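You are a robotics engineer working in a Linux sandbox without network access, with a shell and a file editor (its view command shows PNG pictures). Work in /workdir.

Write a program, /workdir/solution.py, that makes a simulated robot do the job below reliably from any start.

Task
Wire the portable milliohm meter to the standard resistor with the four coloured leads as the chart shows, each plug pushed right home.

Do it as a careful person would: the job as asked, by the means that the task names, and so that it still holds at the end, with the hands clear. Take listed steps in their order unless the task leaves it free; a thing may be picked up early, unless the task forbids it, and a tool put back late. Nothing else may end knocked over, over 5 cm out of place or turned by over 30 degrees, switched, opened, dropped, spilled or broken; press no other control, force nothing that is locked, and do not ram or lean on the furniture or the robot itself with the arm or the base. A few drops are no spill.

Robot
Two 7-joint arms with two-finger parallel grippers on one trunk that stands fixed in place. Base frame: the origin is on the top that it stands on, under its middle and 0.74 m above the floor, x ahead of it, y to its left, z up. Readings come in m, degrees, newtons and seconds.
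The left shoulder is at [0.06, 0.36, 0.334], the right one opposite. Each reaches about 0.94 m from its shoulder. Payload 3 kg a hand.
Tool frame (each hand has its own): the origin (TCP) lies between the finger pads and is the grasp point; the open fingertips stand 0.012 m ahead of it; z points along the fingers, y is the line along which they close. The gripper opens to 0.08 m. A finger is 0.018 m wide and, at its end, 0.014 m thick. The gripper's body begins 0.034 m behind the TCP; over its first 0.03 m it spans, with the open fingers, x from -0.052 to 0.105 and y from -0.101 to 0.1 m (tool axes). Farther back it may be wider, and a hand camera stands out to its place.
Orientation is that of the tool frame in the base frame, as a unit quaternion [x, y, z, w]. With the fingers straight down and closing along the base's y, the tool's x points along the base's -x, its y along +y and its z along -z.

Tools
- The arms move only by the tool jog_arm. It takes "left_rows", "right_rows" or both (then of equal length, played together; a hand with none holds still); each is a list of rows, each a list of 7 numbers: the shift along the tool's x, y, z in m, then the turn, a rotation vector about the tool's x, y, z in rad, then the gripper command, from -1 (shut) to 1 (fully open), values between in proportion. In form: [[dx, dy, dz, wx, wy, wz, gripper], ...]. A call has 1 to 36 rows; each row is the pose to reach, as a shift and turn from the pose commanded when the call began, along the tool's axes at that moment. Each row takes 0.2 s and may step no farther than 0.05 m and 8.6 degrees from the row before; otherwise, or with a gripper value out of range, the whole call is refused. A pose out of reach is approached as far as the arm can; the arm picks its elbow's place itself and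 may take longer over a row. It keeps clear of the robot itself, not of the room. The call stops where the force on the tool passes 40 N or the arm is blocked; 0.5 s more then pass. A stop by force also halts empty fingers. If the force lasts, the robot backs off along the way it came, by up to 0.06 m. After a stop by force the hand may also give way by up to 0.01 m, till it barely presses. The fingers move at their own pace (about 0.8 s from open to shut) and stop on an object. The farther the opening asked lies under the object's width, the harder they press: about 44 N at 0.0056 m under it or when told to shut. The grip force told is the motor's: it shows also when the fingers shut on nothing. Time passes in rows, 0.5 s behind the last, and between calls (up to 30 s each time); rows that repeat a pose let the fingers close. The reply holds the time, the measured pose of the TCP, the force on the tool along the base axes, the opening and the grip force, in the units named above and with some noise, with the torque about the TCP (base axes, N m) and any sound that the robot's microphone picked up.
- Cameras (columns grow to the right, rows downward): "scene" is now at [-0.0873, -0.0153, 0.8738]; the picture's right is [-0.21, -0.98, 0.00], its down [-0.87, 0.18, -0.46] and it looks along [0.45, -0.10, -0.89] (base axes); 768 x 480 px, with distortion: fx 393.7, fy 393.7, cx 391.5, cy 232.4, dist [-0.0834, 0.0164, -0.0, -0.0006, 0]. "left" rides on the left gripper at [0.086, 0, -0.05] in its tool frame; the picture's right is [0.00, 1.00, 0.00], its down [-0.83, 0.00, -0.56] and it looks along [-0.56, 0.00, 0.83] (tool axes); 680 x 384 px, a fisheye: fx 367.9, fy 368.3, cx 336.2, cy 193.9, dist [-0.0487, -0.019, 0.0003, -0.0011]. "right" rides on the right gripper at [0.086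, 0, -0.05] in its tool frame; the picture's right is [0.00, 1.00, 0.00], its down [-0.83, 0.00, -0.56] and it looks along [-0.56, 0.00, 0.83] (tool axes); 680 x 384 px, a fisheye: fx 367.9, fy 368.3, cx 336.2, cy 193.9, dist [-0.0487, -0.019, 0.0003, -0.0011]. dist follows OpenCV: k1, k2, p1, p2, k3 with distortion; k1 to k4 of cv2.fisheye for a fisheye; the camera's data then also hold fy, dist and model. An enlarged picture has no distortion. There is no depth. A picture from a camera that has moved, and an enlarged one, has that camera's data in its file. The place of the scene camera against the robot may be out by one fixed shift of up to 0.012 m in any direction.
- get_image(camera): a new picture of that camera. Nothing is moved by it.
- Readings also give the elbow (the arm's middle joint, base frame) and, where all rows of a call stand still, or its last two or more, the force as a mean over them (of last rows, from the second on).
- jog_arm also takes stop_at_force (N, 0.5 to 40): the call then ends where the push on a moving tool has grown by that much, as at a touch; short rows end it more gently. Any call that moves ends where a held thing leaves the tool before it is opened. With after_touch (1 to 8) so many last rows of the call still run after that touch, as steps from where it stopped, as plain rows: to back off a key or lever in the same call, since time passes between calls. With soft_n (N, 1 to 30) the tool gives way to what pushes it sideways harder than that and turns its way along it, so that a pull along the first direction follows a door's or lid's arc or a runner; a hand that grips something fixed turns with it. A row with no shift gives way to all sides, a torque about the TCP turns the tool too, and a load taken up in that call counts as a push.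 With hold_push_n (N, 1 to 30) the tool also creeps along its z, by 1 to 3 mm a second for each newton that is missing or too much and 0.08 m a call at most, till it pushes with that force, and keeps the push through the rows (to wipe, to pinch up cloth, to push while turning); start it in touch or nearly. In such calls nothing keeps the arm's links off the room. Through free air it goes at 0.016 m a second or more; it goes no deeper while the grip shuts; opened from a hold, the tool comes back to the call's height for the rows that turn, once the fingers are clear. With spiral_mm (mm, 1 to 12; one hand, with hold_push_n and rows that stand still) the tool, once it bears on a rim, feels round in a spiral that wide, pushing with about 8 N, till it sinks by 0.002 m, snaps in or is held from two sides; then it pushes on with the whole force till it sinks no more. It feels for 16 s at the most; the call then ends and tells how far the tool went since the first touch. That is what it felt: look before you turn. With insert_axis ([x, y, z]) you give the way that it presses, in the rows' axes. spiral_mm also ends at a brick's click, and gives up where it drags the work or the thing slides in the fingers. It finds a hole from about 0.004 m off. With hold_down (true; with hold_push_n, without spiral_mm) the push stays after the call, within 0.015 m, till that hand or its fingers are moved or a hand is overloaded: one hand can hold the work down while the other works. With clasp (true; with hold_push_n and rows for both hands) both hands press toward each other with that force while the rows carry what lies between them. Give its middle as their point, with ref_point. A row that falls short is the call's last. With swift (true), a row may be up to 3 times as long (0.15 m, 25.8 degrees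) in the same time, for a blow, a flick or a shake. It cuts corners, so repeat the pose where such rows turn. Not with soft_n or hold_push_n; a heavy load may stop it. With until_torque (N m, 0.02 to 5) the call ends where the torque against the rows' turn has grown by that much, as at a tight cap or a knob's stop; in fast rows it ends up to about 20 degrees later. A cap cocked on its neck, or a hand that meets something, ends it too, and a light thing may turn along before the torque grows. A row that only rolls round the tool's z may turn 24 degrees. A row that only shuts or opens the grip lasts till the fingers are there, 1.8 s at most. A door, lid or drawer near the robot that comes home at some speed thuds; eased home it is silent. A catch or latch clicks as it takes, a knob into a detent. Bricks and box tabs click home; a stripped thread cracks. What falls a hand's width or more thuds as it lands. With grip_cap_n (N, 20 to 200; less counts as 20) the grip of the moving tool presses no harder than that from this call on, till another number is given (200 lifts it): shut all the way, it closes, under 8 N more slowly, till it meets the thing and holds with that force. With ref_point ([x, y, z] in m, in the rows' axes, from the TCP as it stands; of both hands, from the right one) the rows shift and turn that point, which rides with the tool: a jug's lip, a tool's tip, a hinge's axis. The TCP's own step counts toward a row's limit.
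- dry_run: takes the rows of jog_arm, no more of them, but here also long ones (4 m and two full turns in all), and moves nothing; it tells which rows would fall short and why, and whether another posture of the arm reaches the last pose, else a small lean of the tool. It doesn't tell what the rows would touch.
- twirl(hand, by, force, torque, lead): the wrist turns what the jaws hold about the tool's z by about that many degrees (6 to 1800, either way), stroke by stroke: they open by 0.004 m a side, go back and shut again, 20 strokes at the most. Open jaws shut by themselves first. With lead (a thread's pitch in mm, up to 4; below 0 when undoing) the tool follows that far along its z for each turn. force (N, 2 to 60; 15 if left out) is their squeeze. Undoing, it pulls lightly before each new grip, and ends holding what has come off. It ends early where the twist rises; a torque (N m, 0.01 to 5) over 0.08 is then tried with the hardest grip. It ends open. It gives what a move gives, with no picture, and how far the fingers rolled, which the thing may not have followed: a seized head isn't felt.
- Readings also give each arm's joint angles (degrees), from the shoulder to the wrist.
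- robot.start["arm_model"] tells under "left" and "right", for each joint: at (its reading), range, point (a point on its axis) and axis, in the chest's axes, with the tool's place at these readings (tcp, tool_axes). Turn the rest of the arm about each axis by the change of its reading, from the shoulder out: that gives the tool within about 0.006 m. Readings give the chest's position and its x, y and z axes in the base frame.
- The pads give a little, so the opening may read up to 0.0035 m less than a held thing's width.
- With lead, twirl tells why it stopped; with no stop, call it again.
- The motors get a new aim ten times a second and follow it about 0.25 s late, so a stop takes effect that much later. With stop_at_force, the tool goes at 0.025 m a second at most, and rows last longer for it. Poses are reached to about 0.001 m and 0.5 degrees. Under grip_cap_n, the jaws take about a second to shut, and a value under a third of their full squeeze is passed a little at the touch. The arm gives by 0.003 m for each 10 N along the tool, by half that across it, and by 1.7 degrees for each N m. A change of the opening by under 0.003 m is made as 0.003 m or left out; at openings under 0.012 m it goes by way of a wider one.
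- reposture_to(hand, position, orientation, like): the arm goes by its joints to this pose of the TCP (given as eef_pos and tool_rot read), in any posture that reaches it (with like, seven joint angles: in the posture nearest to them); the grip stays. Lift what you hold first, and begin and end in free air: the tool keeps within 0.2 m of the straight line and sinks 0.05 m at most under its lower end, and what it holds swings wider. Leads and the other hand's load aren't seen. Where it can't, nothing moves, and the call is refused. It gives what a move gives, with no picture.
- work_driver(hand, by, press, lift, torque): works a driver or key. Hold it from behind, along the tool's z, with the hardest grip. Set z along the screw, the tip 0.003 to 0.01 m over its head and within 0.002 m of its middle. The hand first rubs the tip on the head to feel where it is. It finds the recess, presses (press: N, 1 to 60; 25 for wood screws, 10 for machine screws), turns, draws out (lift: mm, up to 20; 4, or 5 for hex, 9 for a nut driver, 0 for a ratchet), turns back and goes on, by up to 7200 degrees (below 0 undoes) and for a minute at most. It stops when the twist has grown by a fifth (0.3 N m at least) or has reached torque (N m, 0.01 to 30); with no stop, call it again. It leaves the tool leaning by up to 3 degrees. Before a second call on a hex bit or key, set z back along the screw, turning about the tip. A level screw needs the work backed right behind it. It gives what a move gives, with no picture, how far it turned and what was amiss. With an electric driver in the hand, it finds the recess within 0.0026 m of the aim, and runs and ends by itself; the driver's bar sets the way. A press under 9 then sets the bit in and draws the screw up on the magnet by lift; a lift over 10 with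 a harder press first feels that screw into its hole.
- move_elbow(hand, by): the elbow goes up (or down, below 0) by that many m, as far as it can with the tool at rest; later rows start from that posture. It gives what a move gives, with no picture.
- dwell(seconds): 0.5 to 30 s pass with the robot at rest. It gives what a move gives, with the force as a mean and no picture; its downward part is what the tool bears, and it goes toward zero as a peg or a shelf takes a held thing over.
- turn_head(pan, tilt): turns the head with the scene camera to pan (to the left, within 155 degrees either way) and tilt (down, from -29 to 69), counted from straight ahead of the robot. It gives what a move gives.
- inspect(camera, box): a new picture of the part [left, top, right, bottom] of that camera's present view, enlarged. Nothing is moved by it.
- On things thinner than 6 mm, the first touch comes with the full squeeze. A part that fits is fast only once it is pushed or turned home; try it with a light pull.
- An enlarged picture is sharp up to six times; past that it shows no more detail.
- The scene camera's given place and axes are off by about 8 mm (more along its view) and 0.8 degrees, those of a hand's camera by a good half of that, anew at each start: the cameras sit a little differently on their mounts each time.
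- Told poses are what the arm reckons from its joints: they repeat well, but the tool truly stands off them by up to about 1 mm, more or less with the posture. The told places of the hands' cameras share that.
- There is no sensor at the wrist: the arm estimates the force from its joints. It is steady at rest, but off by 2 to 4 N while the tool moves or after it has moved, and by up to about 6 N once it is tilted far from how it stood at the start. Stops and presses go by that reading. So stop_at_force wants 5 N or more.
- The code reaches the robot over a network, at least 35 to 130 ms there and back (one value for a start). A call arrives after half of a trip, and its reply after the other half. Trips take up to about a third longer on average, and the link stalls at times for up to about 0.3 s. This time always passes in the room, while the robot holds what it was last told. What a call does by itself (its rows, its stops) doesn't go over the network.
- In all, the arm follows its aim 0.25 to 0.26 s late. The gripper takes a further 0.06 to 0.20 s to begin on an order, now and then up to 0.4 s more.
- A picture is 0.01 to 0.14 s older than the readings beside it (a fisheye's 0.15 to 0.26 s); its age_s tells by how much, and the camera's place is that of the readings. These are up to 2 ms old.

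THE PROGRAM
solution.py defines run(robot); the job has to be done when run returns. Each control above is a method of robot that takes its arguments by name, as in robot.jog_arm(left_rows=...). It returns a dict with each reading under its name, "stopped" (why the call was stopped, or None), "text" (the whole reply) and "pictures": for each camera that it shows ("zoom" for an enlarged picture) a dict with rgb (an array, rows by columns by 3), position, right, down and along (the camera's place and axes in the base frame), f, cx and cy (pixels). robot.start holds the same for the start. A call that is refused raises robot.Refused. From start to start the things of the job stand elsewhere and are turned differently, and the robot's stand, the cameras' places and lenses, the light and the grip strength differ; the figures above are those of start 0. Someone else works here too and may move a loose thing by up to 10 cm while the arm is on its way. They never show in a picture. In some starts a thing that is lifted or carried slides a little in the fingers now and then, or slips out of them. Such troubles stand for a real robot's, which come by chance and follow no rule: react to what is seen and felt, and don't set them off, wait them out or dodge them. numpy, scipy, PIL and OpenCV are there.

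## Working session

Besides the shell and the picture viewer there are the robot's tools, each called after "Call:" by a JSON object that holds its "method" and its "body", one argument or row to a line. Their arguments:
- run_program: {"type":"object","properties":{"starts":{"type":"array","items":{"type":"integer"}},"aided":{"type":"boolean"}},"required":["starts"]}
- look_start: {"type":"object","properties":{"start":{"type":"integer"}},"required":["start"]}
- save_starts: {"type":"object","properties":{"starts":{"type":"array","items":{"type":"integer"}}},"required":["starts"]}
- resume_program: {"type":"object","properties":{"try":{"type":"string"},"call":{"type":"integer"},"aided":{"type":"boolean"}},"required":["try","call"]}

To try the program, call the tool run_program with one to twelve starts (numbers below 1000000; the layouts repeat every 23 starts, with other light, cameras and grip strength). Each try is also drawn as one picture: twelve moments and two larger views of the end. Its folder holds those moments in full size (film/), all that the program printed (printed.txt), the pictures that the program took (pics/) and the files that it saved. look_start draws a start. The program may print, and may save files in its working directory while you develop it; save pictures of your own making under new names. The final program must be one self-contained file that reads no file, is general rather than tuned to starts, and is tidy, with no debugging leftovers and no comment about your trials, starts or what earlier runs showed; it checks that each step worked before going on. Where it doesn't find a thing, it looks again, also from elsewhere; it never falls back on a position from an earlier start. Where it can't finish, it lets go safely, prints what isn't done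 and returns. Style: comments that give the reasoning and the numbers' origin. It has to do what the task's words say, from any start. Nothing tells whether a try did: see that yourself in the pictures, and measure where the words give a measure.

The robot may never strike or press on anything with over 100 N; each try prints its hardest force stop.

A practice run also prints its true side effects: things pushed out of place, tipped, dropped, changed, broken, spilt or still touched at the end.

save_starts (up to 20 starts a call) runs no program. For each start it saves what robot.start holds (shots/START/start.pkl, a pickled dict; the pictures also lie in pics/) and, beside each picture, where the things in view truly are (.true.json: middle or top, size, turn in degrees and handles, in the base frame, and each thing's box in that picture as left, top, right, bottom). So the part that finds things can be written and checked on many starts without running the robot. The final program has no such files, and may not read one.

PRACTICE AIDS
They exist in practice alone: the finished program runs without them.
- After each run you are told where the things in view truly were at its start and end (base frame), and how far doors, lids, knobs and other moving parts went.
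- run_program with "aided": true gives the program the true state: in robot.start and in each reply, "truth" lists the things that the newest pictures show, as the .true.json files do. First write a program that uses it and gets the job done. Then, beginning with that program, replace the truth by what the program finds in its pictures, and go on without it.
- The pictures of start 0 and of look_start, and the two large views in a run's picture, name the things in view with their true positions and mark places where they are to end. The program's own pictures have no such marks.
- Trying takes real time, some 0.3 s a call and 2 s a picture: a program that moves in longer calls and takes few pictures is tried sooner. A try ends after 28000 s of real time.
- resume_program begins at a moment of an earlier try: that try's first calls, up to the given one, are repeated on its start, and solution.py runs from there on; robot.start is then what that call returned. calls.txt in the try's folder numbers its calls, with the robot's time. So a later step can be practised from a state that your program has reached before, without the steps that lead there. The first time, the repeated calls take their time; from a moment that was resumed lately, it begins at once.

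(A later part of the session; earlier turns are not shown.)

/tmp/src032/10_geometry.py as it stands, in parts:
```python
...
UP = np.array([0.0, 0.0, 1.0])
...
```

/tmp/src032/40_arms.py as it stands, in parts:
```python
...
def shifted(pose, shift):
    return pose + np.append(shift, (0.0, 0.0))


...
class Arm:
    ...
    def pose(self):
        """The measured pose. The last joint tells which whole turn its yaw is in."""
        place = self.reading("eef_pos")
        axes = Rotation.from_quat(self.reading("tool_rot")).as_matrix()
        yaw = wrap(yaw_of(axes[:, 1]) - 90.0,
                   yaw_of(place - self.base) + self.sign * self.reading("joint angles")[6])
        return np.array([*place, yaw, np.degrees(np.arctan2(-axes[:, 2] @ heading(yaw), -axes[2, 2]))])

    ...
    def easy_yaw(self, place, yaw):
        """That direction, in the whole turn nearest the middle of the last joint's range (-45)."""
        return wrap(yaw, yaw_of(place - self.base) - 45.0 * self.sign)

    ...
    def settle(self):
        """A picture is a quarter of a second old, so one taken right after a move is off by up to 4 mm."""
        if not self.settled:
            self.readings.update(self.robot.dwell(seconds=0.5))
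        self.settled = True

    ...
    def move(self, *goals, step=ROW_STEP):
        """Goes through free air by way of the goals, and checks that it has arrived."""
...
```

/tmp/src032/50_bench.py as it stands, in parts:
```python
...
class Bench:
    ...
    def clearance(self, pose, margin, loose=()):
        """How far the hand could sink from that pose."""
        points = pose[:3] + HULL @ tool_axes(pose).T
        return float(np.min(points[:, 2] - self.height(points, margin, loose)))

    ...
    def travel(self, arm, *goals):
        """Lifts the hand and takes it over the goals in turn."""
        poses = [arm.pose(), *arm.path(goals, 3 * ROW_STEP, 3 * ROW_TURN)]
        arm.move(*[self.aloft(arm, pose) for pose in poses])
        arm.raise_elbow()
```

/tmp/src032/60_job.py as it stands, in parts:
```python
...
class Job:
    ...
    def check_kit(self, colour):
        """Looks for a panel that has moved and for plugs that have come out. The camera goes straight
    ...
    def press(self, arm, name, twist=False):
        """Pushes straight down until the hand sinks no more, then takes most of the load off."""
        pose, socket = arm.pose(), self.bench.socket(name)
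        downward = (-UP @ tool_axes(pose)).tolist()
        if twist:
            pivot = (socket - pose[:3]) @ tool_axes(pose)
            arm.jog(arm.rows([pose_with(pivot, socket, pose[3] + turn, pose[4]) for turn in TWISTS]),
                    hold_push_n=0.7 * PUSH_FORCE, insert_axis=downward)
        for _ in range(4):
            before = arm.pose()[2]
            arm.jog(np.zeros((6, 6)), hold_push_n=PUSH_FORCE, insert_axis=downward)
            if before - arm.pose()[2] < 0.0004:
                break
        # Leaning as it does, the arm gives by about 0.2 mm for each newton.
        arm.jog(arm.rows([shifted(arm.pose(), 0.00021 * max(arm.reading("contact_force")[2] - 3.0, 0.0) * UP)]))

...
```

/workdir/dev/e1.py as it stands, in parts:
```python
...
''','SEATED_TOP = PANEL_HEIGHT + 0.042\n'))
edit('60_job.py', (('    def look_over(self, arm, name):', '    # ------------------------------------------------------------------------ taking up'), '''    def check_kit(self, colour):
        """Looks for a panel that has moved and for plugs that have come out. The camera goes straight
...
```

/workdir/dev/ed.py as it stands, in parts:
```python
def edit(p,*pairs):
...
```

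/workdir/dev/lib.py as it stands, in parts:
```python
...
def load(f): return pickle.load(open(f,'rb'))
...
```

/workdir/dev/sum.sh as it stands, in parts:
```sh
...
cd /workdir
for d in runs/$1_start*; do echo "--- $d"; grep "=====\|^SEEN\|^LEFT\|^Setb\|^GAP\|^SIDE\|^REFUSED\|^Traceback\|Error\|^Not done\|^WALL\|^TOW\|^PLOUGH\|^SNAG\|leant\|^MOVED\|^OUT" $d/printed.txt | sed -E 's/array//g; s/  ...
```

View /tmp/m.png

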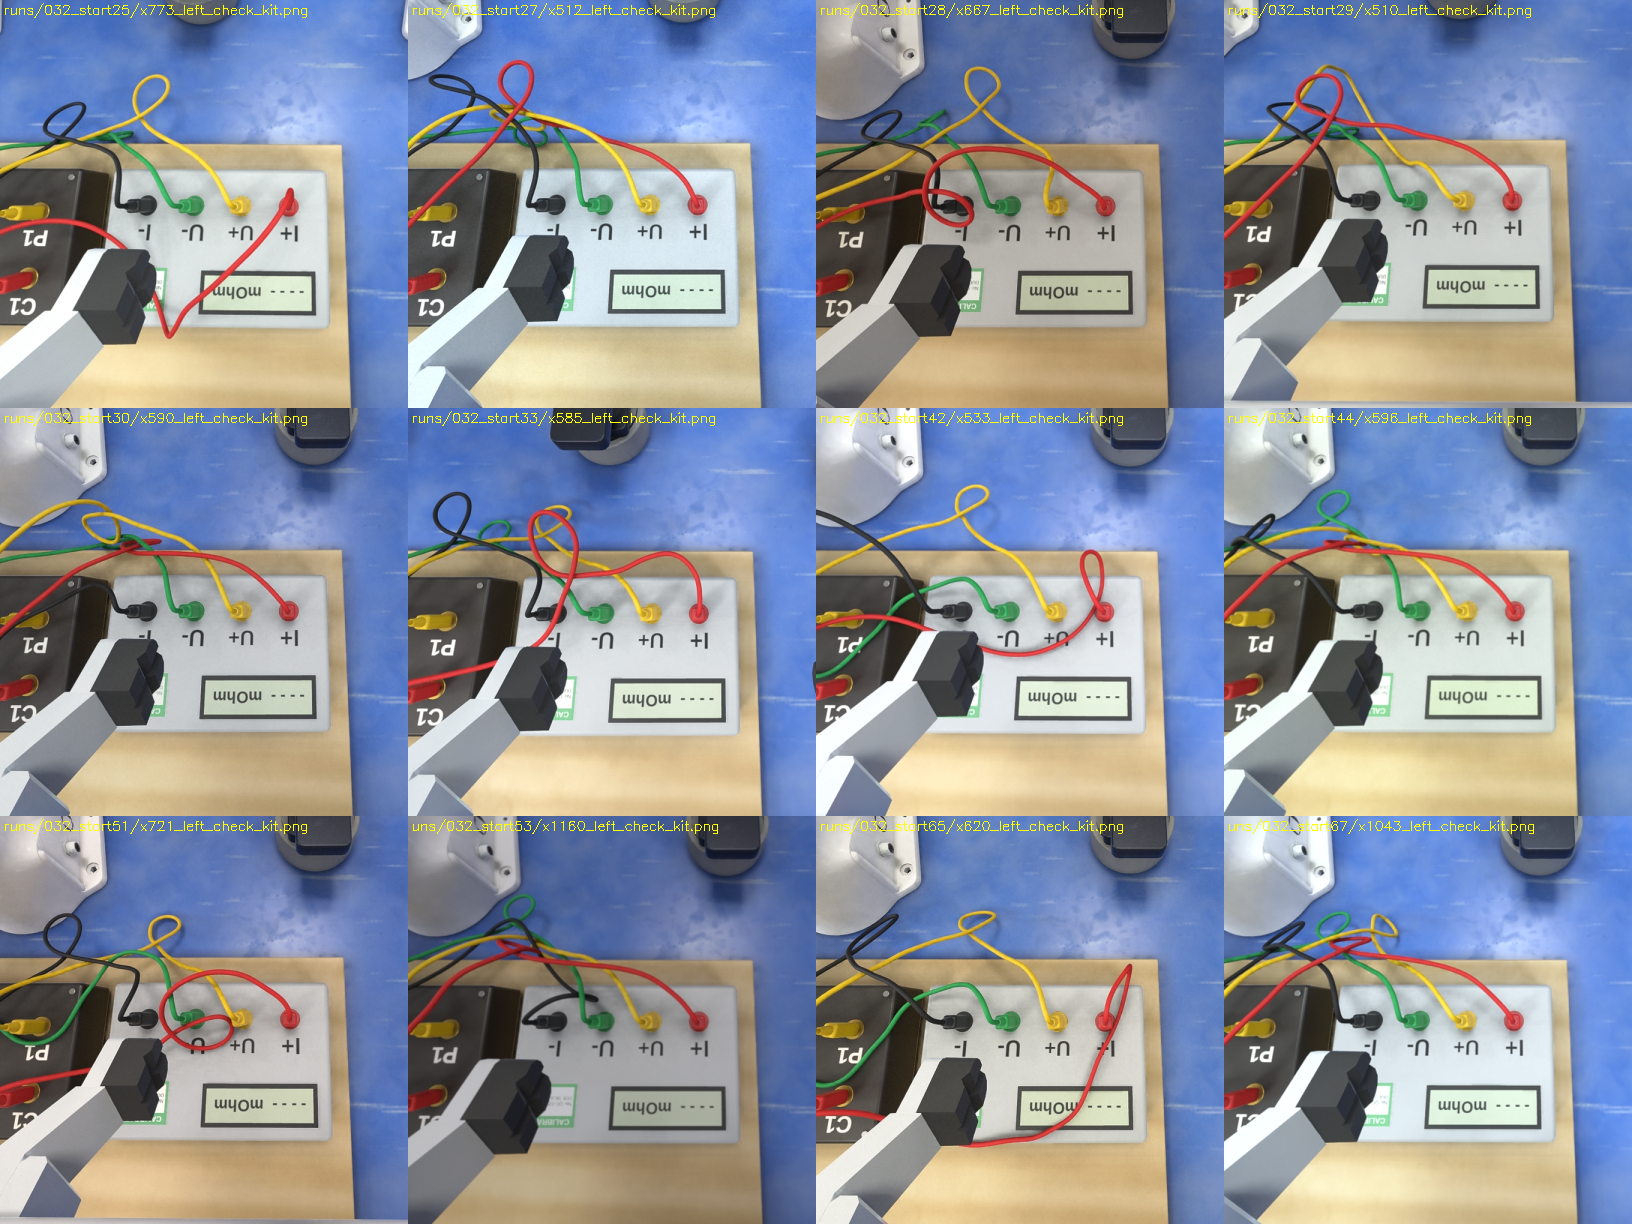

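```bash
cd /workdir; for s in 28 30; do grep -E "push_home/jog|press/|^GAP|=====" runs/032_start$s/printed.txt | sed -E 's/ w=[0-9]+//; s/ q \[[^]]*\]//; s/ +/ /g' | cut -c1-200 | head -64; echo; done
```

```text
===== green P2 right
#104 push_home/jog_ t=151.7 r 8 {'stop_at_force': 9.0} [0.2502, -0.3497, 0.0971] F [1.3, 1.7, -5.4] w 0.011 ["stopped in row 6 (right hand): the force on the tool changed by as much as was asked; the 
#105 press/jog_ t=153.4 r 6 {'hold_push_n': 30.0} [0.2503, -0.35, 0.0945] F [-3.3, -1.4, 32.3] w 0.011 ['heard: snap']
#106 press/jog_ t=155.2 r 6 {'hold_push_n': 30.0} [0.2504, -0.35, 0.0945] F [-3.5, -1.0, 32.6] w 0.011 
#107 press/jog_ t=156.0 r 1 [0.25, -0.3501, 0.0946] F [1.1, 0.1, 7.3] w 0.011 
#110 push_home/jog_ t=159.3 r 2 [0.2695, -0.3503, 0.1281] F [0.1, 1.8, -0.8] w 0.022 
GAP 0.2 snap
===== green U- right
#168 push_home/jog_ t=251.2 r 8 {'stop_at_force': 9.0} [0.2403, -0.1221, 0.1003] F [-1.6, 3.9, -2.9] w 0.0113 ["stopped in row 5 (right hand): the force on the tool changed by as much as was asked; th
#169 press/jog_ t=253.0 r 6 {'hold_push_n': 30.0} [0.2412, -0.1221, 0.095] F [-8.2, -1.6, 31.1] w 0.0113 ['heard: snap']
#170 press/jog_ t=254.8 r 6 {'hold_push_n': 30.0} [0.2412, -0.1221, 0.095] F [-7.6, -1.7, 27.4] w 0.0113 
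#171 press/jog_ t=255.6 r 1 [0.2411, -0.1221, 0.0951] F [-3.3, 0.8, 8.3] w 0.0113 
#174 push_home/jog_ t=259.4 r 1 [0.2618, -0.1213, 0.1279] F [0.8, 2.1, -0.9] w 0.0223 
GAP 0.0 snap
===== yellow U+ left
#253 push_home/jog_ t=397.2 l 8 {'stop_at_force': 9.0} [0.2425, -0.0782, 0.0942] F [1.5, -0.1, 2.3] w 0.0113 ['heard: snap', "stopped in row 8 (left hand): the force on the tool changed by as much as 
#254 press/jog_ t=398.9 l 6 {'hold_push_n': 30.0} [0.2427, -0.0785, 0.0941] F [-3.6, 3.9, 28.9] w 0.0113 
#255 press/jog_ t=399.7 l 1 [0.2426, -0.0785, 0.0942] F [-0.5, 2.4, 13.2] w 0.0113 
#258 push_home/jog_ t=403.8 l 2 [0.2623, -0.0778, 0.1291] F [2.5, 1.0, -0.4] w 0.0223 
GAP -0.1 snap
===== yellow P1 left
===== yellow P1 left
#397 push_home/jog_ t=623.5 l 9 {'stop_at_force': 9.0} [0.248, -0.2709, 0.1004] F [0.9, -0.2, 2.1] w 0.0113 ["stopped in row 6 (left hand): the force on the tool changed by as much as was asked; the c
#398 press/jog_ t=625.3 l 6 {'hold_push_n': 30.0} [0.2482, -0.2708, 0.0938] F [-3.9, 9.7, 30.5] w 0.0113 ['heard: snap']
#399 press/jog_ t=627.1 l 6 {'hold_push_n': 30.0} [0.2482, -0.2708, 0.0938] F [-3.6, 8.8, 28.4] w 0.0113 
#400 press/jog_ t=627.9 l 1 [0.2482, -0.2709, 0.0939] F [-1.6, 3.4, 16.3] w 0.0113 
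#403 push_home/jog_ t=631.4 l 2 [0.2692, -0.2697, 0.1281] F [2.6, 0.2, -0.4] w 0.0223 
GAP -0.3 snap
===== black C2 right
#456 push_home/jog_ t=723.7 r 8 {'stop_at_force': 9.0} [0.3074, -0.3498, 0.0969] F [-0.1, 1.8, -3.8] w 0.011 ["stopped in row 6 (right hand): the force on the tool changed by as much as was asked; the
#457 press/jog_ t=724.8 r 6 {'hold_push_n': 30.0} [0.3073, -0.3498, 0.0938] F [-0.5, 2.0, 1.2] w 0.011 ['heard: snap', 'stopped in row 3 (right hand): the force on the tool passed its limit at 40 N (t
#458 press/jog_ t=726.6 r 6 {'hold_push_n': 30.0} [0.3077, -0.3498, 0.0937] F [-6.2, 1.4, 30.9] w 0.011 
#459 press/jog_ t=727.4 r 1 [0.3075, -0.3498, 0.0938] F [-0.9, 2.4, 5.1] w 0.011 
#462 push_home/jog_ t=730.9 r 3 [0.3269, -0.3499, 0.1278] F [-0.7, 2.6, -1.6] w 0.022 
GAP 0.1 snap
===== black I- right
#509 push_home/jog_ t=812.9 r 8 {'stop_at_force': 9.0} [0.2416, -0.1677, 0.0958] F [0.5, 2.0, -2.5] w 0.011 ['heard: snap', "stopped in row 7 (right hand): the force on the tool changed by as much as 
#510 press/jog_ t=814.6 r 6 {'hold_push_n': 30.0} [0.2418, -0.1676, 0.0957] F [-6.9, -0.2, 31.5] w 0.011 
#511 press/jog_ t=815.4 r 1 [0.2416, -0.1676, 0.0958] F [-1.9, 1.7, 7.4] w 0.011 
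#514 push_home/jog_ t=818.8 r 2 [0.2617, -0.1665, 0.1286] F [0.2, 2.9, -1.9] w 0.022 
GAP -0.2 snap
===== red I+ left
#597 push_home/jog_ t=947.5 l 8 {'stop_at_force': 9.0} [0.2469, -0.0333, 0.1002] F [2.5, -1.4, -3.2] w 0.011 ["stopped in row 6 (left hand): the force on the tool changed by as much as was asked; the 
#598 press/jog_ t=949.3 l 6 {'hold_push_n': 30.0} [0.247, -0.0341, 0.0965] F [-3.5, 6.7, 29.6] w 0.011 ['heard: snap']
#599 press/jog_ t=951.1 l 6 {'hold_push_n': 30.0} [0.2471, -0.0341, 0.0964] F [-3.4, 6.6, 29.5] w 0.011 
#600 press/jog_ t=951.9 l 1 [0.2469, -0.0341, 0.0965] F [-0.7, 0.7, 10.6] w 0.011 
#603 push_home/jog_ t=955.2 l 2 [0.2627, -0.0327, 0.1281] F [1.4, 1.0, 0.4] w 0.022 
GAP -0.2 snap
===== red C1 left
#651 push_home/jog_ t=1034.7 l 8 {'stop_at_force': 9.0} [0.3075, -0.2706, 0.0977] F [3.2, -0.4, 0.4] w 0.0113 ["stopped in row 7 (left hand): the force on the tool changed by as much as was asked; the
#652 press/jog_ t=1036.5 l 6 {'hold_push_n': 30.0} [0.3078, -0.271, 0.0942] F [-1.5, 10.2, 29.8] w 0.0113 ['heard: snap']
#653 press/jog_ t=1038.3 l 6 {'hold_push_n': 30.0} [0.3079, -0.2711, 0.0942] F [-1.4, 9.6, 29.7] w 0.0113 
#654 press/jog_ t=1039.0 l 1 [0.3078, -0.2713, 0.0943] F [1.8, 3.6, 16.4] w 0.0113 
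#657 push_home/jog_ t=1042.4 l 2 [0.3288, -0.2698, 0.1289] F [2.4, -1.1, -0.3] w 0.0223 
GAP -0.1 snap

===== green P2 right
#104 push_home/jog_ t=148.2 r 9 {'stop_at_force': 9.0} [0.2506, -0.3489, 0.0997] F [-1.5, -2.4, -1.1] w 0.0112 ["stopped in row 6 (right hand): the force on the tool changed by as much as was asked; t
#105 press/jog_ t=150.0 r 6 {'hold_push_n': 30.0} [0.2511, -0.349, 0.094] F [-4.2, -8.2, 30.5] w 0.0112 ['heard: snap']
#106 press/jog_ t=151.8 r 6 {'hold_push_n': 30.0} [0.2511, -0.349, 0.094] F [-4.0, -8.2, 30.3] w 0.0112 
#107 press/jog_ t=152.6 r 1 [0.2508, -0.349, 0.0941] F [-1.1, -3.9, 5.1] w 0.0112 
#110 push_home/jog_ t=155.9 r 2 [0.27, -0.3497, 0.1286] F [-0.8, -1.3, -2.8] w 0.0222 
GAP 0.2 snap
===== green U- right
#157 push_home/jog_ t=237.4 r 8 {'stop_at_force': 9.0} [0.2377, -0.1226, 0.1006] F [-1.3, -0.5, -2.9] w 0.0114 ["stopped in row 5 (right hand): the force on the tool changed by as much as was asked; t
#158 press/jog_ t=239.2 r 6 {'hold_push_n': 30.0} [0.2388, -0.1225, 0.0942] F [-2.0, -2.8, 26.9] w 0.0114 ['heard: snap']
#159 press/jog_ t=241.0 r 6 {'hold_push_n': 30.0} [0.2388, -0.1224, 0.0942] F [-2.7, -3.2, 31.1] w 0.0114 
#160 press/jog_ t=241.8 r 1 [0.2388, -0.1225, 0.0942] F [2.5, -0.5, 5.9] w 0.0114 
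#163 push_home/jog_ t=245.3 r 3 [0.2619, -0.1221, 0.1283] F [-1.5, 0.2, -2.9] w 0.0224 
GAP 0.1 snap
===== yellow U+ left
#215 push_home/jog_ t=329.8 l 8 {'stop_at_force': 9.0} [0.2448, -0.0779, 0.0999] F [0.8, 1.4, -1.6] w 0.0112 ["stopped in row 6 (left hand): the force on the tool changed by as much as was asked; the 
#216 press/jog_ t=331.6 l 6 {'hold_push_n': 30.0} [0.2454, -0.0783, 0.0953] F [-3.2, 9.3, 29.0] w 0.0112 ['heard: snap']
#217 press/jog_ t=333.4 l 6 {'hold_push_n': 30.0} [0.2454, -0.0783, 0.0952] F [-3.4, 9.4, 30.3] w 0.0112 
#218 press/jog_ t=334.1 l 1 [0.2452, -0.0784, 0.0953] F [0.3, 3.2, 10.6] w 0.0112 
#221 push_home/jog_ t=337.5 l 2 [0.2631, -0.0772, 0.128] F [1.7, 0.3, -1.4] w 0.0222 
GAP 0.0 snap
===== yellow P1 left
#270 push_home/jog_ t=419.4 l 9 {'stop_at_force': 9.0} [0.249, -0.2704, 0.0982] F [0.4, -0.4, -3.1] w 0.0114 ["stopped in row 8 (left hand): the force on the tool changed by as much as was asked; the 
#271 press/jog_ t=421.2 l 6 {'hold_push_n': 30.0} [0.2497, -0.2707, 0.0931] F [-4.4, 12.9, 30.5] w 0.0116 ['heard: snap']
#272 press/jog_ t=423.0 l 6 {'hold_push_n': 30.0} [0.2498, -0.2708, 0.0927] F [-4.6, 13.0, 30.6] w 0.0116 
#273 press/jog_ t=423.7 l 1 [0.2497, -0.2708, 0.0928] F [-2.4, 7.5, 17.4] w 0.0114 
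#276 push_home/jog_ t=427.3 l 2 [0.2703, -0.2702, 0.1289] F [0.6, -0.2, -2.7] w 0.0224 
GAP 0.0 snap
===== black C2 right
#329 push_home/jog_ t=521.5 r 8 {'stop_at_force': 9.0} [0.3066, -0.3497, 0.0995] F [-1.0, 0.8, -2.6] w 0.0114 ["stopped in row 6 (right hand): the force on the tool changed by as much as was asked; th
#330 press/jog_ t=523.2 r 6 {'hold_push_n': 30.0} [0.3073, -0.3498, 0.0944] F [-5.1, -4.3, 27.8] w 0.0114 ['heard: snap']
#331 press/jog_ t=525.0 r 6 {'hold_push_n': 30.0} [0.3074, -0.3495, 0.0938] F [-4.0, -3.6, 27.7] w 0.0114 
#332 press/jog_ t=526.8 r 6 {'hold_push_n': 30.0} [0.3076, -0.3498, 0.0928] F [-4.4, -4.4, 28.3] w 0.0114 
#333 press/jog_ t=528.7 r 6 {'hold_push_n': 30.0} [0.3079, -0.3497, 0.0922] F [-4.8, -3.7, 30.4] w 0.0116 
#334 press/jog_ t=529.5 r 1 [0.3076, -0.3496, 0.0923] F [0.9, -2.6, 6.7] w 0.0114 
#337 push_home/jog_ t=532.7 r 1 [0.3268, -0.3493, 0.1272] F [-0.5, -0.5, -1.0] w 0.0224 
GAP 0.0 snap
===== black I- right
#405 push_home/jog_ t=632.7 r 8 {'stop_at_force': 9.0} [0.2407, -0.1672, 0.0974] F [3.5, -2.1, -4.4] w 0.0114 ["stopped in row 6 (right hand): the force on the tool changed by as much as was asked; th
#406 press/jog_ t=634.5 r 6 {'hold_push_n': 30.0} [0.2412, -0.1677, 0.0935] F [0.7, -5.7, 27.4] w 0.0114 ['heard: snap']
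#407 press/jog_ t=636.3 r 6 {'hold_push_n': 30.0} [0.2412, -0.1677, 0.0933] F [-0.2, -6.1, 31.1] w 0.0114 
#408 press/jog_ t=637.1 r 1 [0.241, -0.1674, 0.0934] F [4.4, -4.0, 7.5] w 0.0114 
#411 push_home/jog_ t=640.5 r 2 [0.262, -0.1668, 0.1276] F [-0.2, -1.0, -0.9] w 0.0224 
GAP 0.2 snap
===== red I+ left
#491 push_home/jog_ t=774.6 l 8 {'stop_at_force': 9.0} [0.2419, -0.0322, 0.0981] F [-0.6, 0.4, -3.2] w 0.0114 ["stopped in row 5 (left hand): the force on the tool changed by as much as was asked; the
#492 press/jog_ t=776.4 l 6 {'hold_push_n': 30.0} [0.2426, -0.0323, 0.0932] F [-5.4, 7.6, 28.8] w 0.0114 ['heard: snap']
#493 press/jog_ t=778.2 l 6 {'hold_push_n': 30.0} [0.2434, -0.0327, 0.0906] F [-2.6, 6.2, 25.2] w 0.0116 
#494 press/jog_ t=780.0 l 6 {'hold_push_n': 30.0} [0.2435, -0.0328, 0.0905] F [-4.0, 7.7, 29.7] w 0.0114 
#495 press/jog_ t=780.8 l 1 [0.2434, -0.0328, 0.0906] F [-1.2, 3.3, 14.1] w 0.0114 
#498 push_home/jog_ t=784.5 l 2 [0.2627, -0.0324, 0.1287] F [0.5, -0.1, -2.5] w 0.0224 
GAP 0.0 snap
===== red C1 left
#572 push_home/jog_ t=909.1 l 8 {'stop_at_force': 9.0} [0.3071, -0.27, 0.0964] F [-0.2, 0.4, -1.6] w 0.0114 ["stopped in row 7 (left hand): the force on the tool changed by as much as was asked; the c
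#573 press/jog_ t=910.9 l 6 {'hold_push_n': 30.0} [0.3074, -0.2707, 0.0919] F [-4.1, 13.3, 29.1] w 0.0114 ['heard: snap']
#574 press/jog_ t=912.7 l 6 {'hold_push_n': 30.0} [0.3084, -0.2704, 0.0871] F [-3.2, 13.1, 29.7] w 0.0114 
#575 press/jog_ t=914.5 l 6 {'hold_push_n': 30.0} [0.3088, -0.2702, 0.0825] F [-1.0, 1.0, -0.9] w 0.0114 ['stopped in row 6 (left hand): the force on the tool passed its limit at 40 N (the readings ar
#576 press/jog_ t=916.3 l 6 {'hold_push_n': 30.0} [0.309, -0.2704, 0.0824] F [-6.8, 13.9, 28.7] w 0.0114 
#577 press/jog_ t=917.1 l 1 [0.3089, -0.2704, 0.0824] F [-4.4, 8.5, 17.5] w 0.0114 
#580 push_home/jog_ t=920.6 l 2 [0.3284, -0.2696, 0.1291] F [0.3, -0.7, -2.5] w 0.0224 
GAP 0.3 snap
```

```bash
cd /workdir/dev; cat ed.py; cat > e40.py <<'E'
from ed import edit
edit('60_job.py',
("            if before - arm.pose()[2] < 0.0004:\n", "            if arm.heard_snap or before - arm.pose()[2] < 0.0004:\n"),
("Pushes straight down until the hand sinks no more, then", "Pushes straight down until the plug snaps in or sinks no more, then"))
E
python3 e40.py
python3 - <<'E'
from lib import *
seen={}
for run in sorted(glob.glob('../runs/0[23]*')):
    s=int(run.split('start')[1])%23
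    fs=sorted(glob.glob(run+'/x*check_kit.pkl'))
    if fs and s not in seen:
        seen[s]=load(fs[0])['bench']['kit'].round(2).tolist()
for s in sorted(seen): print(s,seen[s])
E
cat > /tmp/exp1.py <<'E'

ORDER = ("black",)
IN_FRONT = {}
VARIANTS = [
 [(0.17,-0.21,0.33,-40),(0.17,-0.14,0.21,-40)],
 [(0.20,-0.22,0.30,-40),(0.14,-0.02,0.14,-40),(0.05,0.0,0.14,-40)],
 [(0.20,-0.30,0.28,-40),(0.14,-0.25,0.135,-40),(0.12,-0.10,0.13,-40)],
 [(0.24,-0.20,0.30,-40),(0.20,-0.15,0.21,-40),(0.14,-0.10,0.13,-40),(0.02,-0.0675,0.13,-40)],
]
def carry_second(self, arm, socket, twin, end):
    yaw = arm.easy_yaw(socket, 180.0); k = self.bench.kit
    for i, stops in enumerate(VARIANTS):
        self.bench.travel(arm, np.array([twin[0] + 0.05, twin[1], 0.39, yaw, -40.0]))
        poses = [np.array([k[0]+x, k[1]+y, z, yaw, t]) for x, y, z, t in stops]
        print('CLEAR', [round(self.bench.clearance(p, 0.01), 3) for p in poses])
        arm.move(*poses, end)
        arm.move(shifted(end, -0.04*UP), step=0.012)
        arm.settle()
        arm.robot.inspect(camera='scene', box=[290, 150, 560, 330])
        for t in SPY.truth or []:
            if t['name'].startswith('black test'):
                print('DRAPE', i, (1000*(np.array(t['centre'])-[k[0],k[1],0])).round().astype(int).tolist(), (1000*(np.array(t['corners'])-[k[0],k[1],0])).round().astype(int).tolist())
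Job.carry_second = carry_second
E
cd ..; bash dev/mk.sh /tmp/exp1.py
```

```text
def edit(p,*pairs):
    p='/workdir/src/'+p; s=open(p).read()
    for a,b in pairs:
        if isinstance(a,tuple):
            i=s.index(a[0]); j=s.index(a[1],i) if a[1] else len(s); s=s[:i]+b+s[j:]
        else:
            assert s.count(a)==1,(p,a,s.count(a)); s=s.replace(a,b)
    open(p,'w').write(s)
0 [0.32, 0.05, 0.08]
1 [0.27, 0.05, -0.1]
2 [0.32, 0.05, -0.01]
3 [0.32, 0.05, -0.01]
4 [0.32, -0.05, -0.08]
5 [0.27, -0.1, 0.0]
6 [0.32, 0.0, 0.08]
7 [0.27, -0.1, 0.09]
8 [0.32, 0.05, 0.2]
9 [0.32, 0.0, 0.07]
10 [0.27, 0.05, 0.02]
11 [0.32, 0.05, 0.03]
12 [0.32, 0.05, -0.31]
13 [0.32, 0.05, 0.01]
14 [0.32, 0.05, -0.09]
15 [0.32, -0.0, -0.04]
16 [0.32, -0.05, 0.07]
17 [0.32, 0.05, -0.13]
18 [0.32, 0.05, 0.03]
19 [0.27, -0.1, 0.05]
20 [0.32, 0.05, -0.06]
21 [0.27, -0.1, -0.05]
22 [0.32, 0.05, -0.0]
1618 solution.py
```

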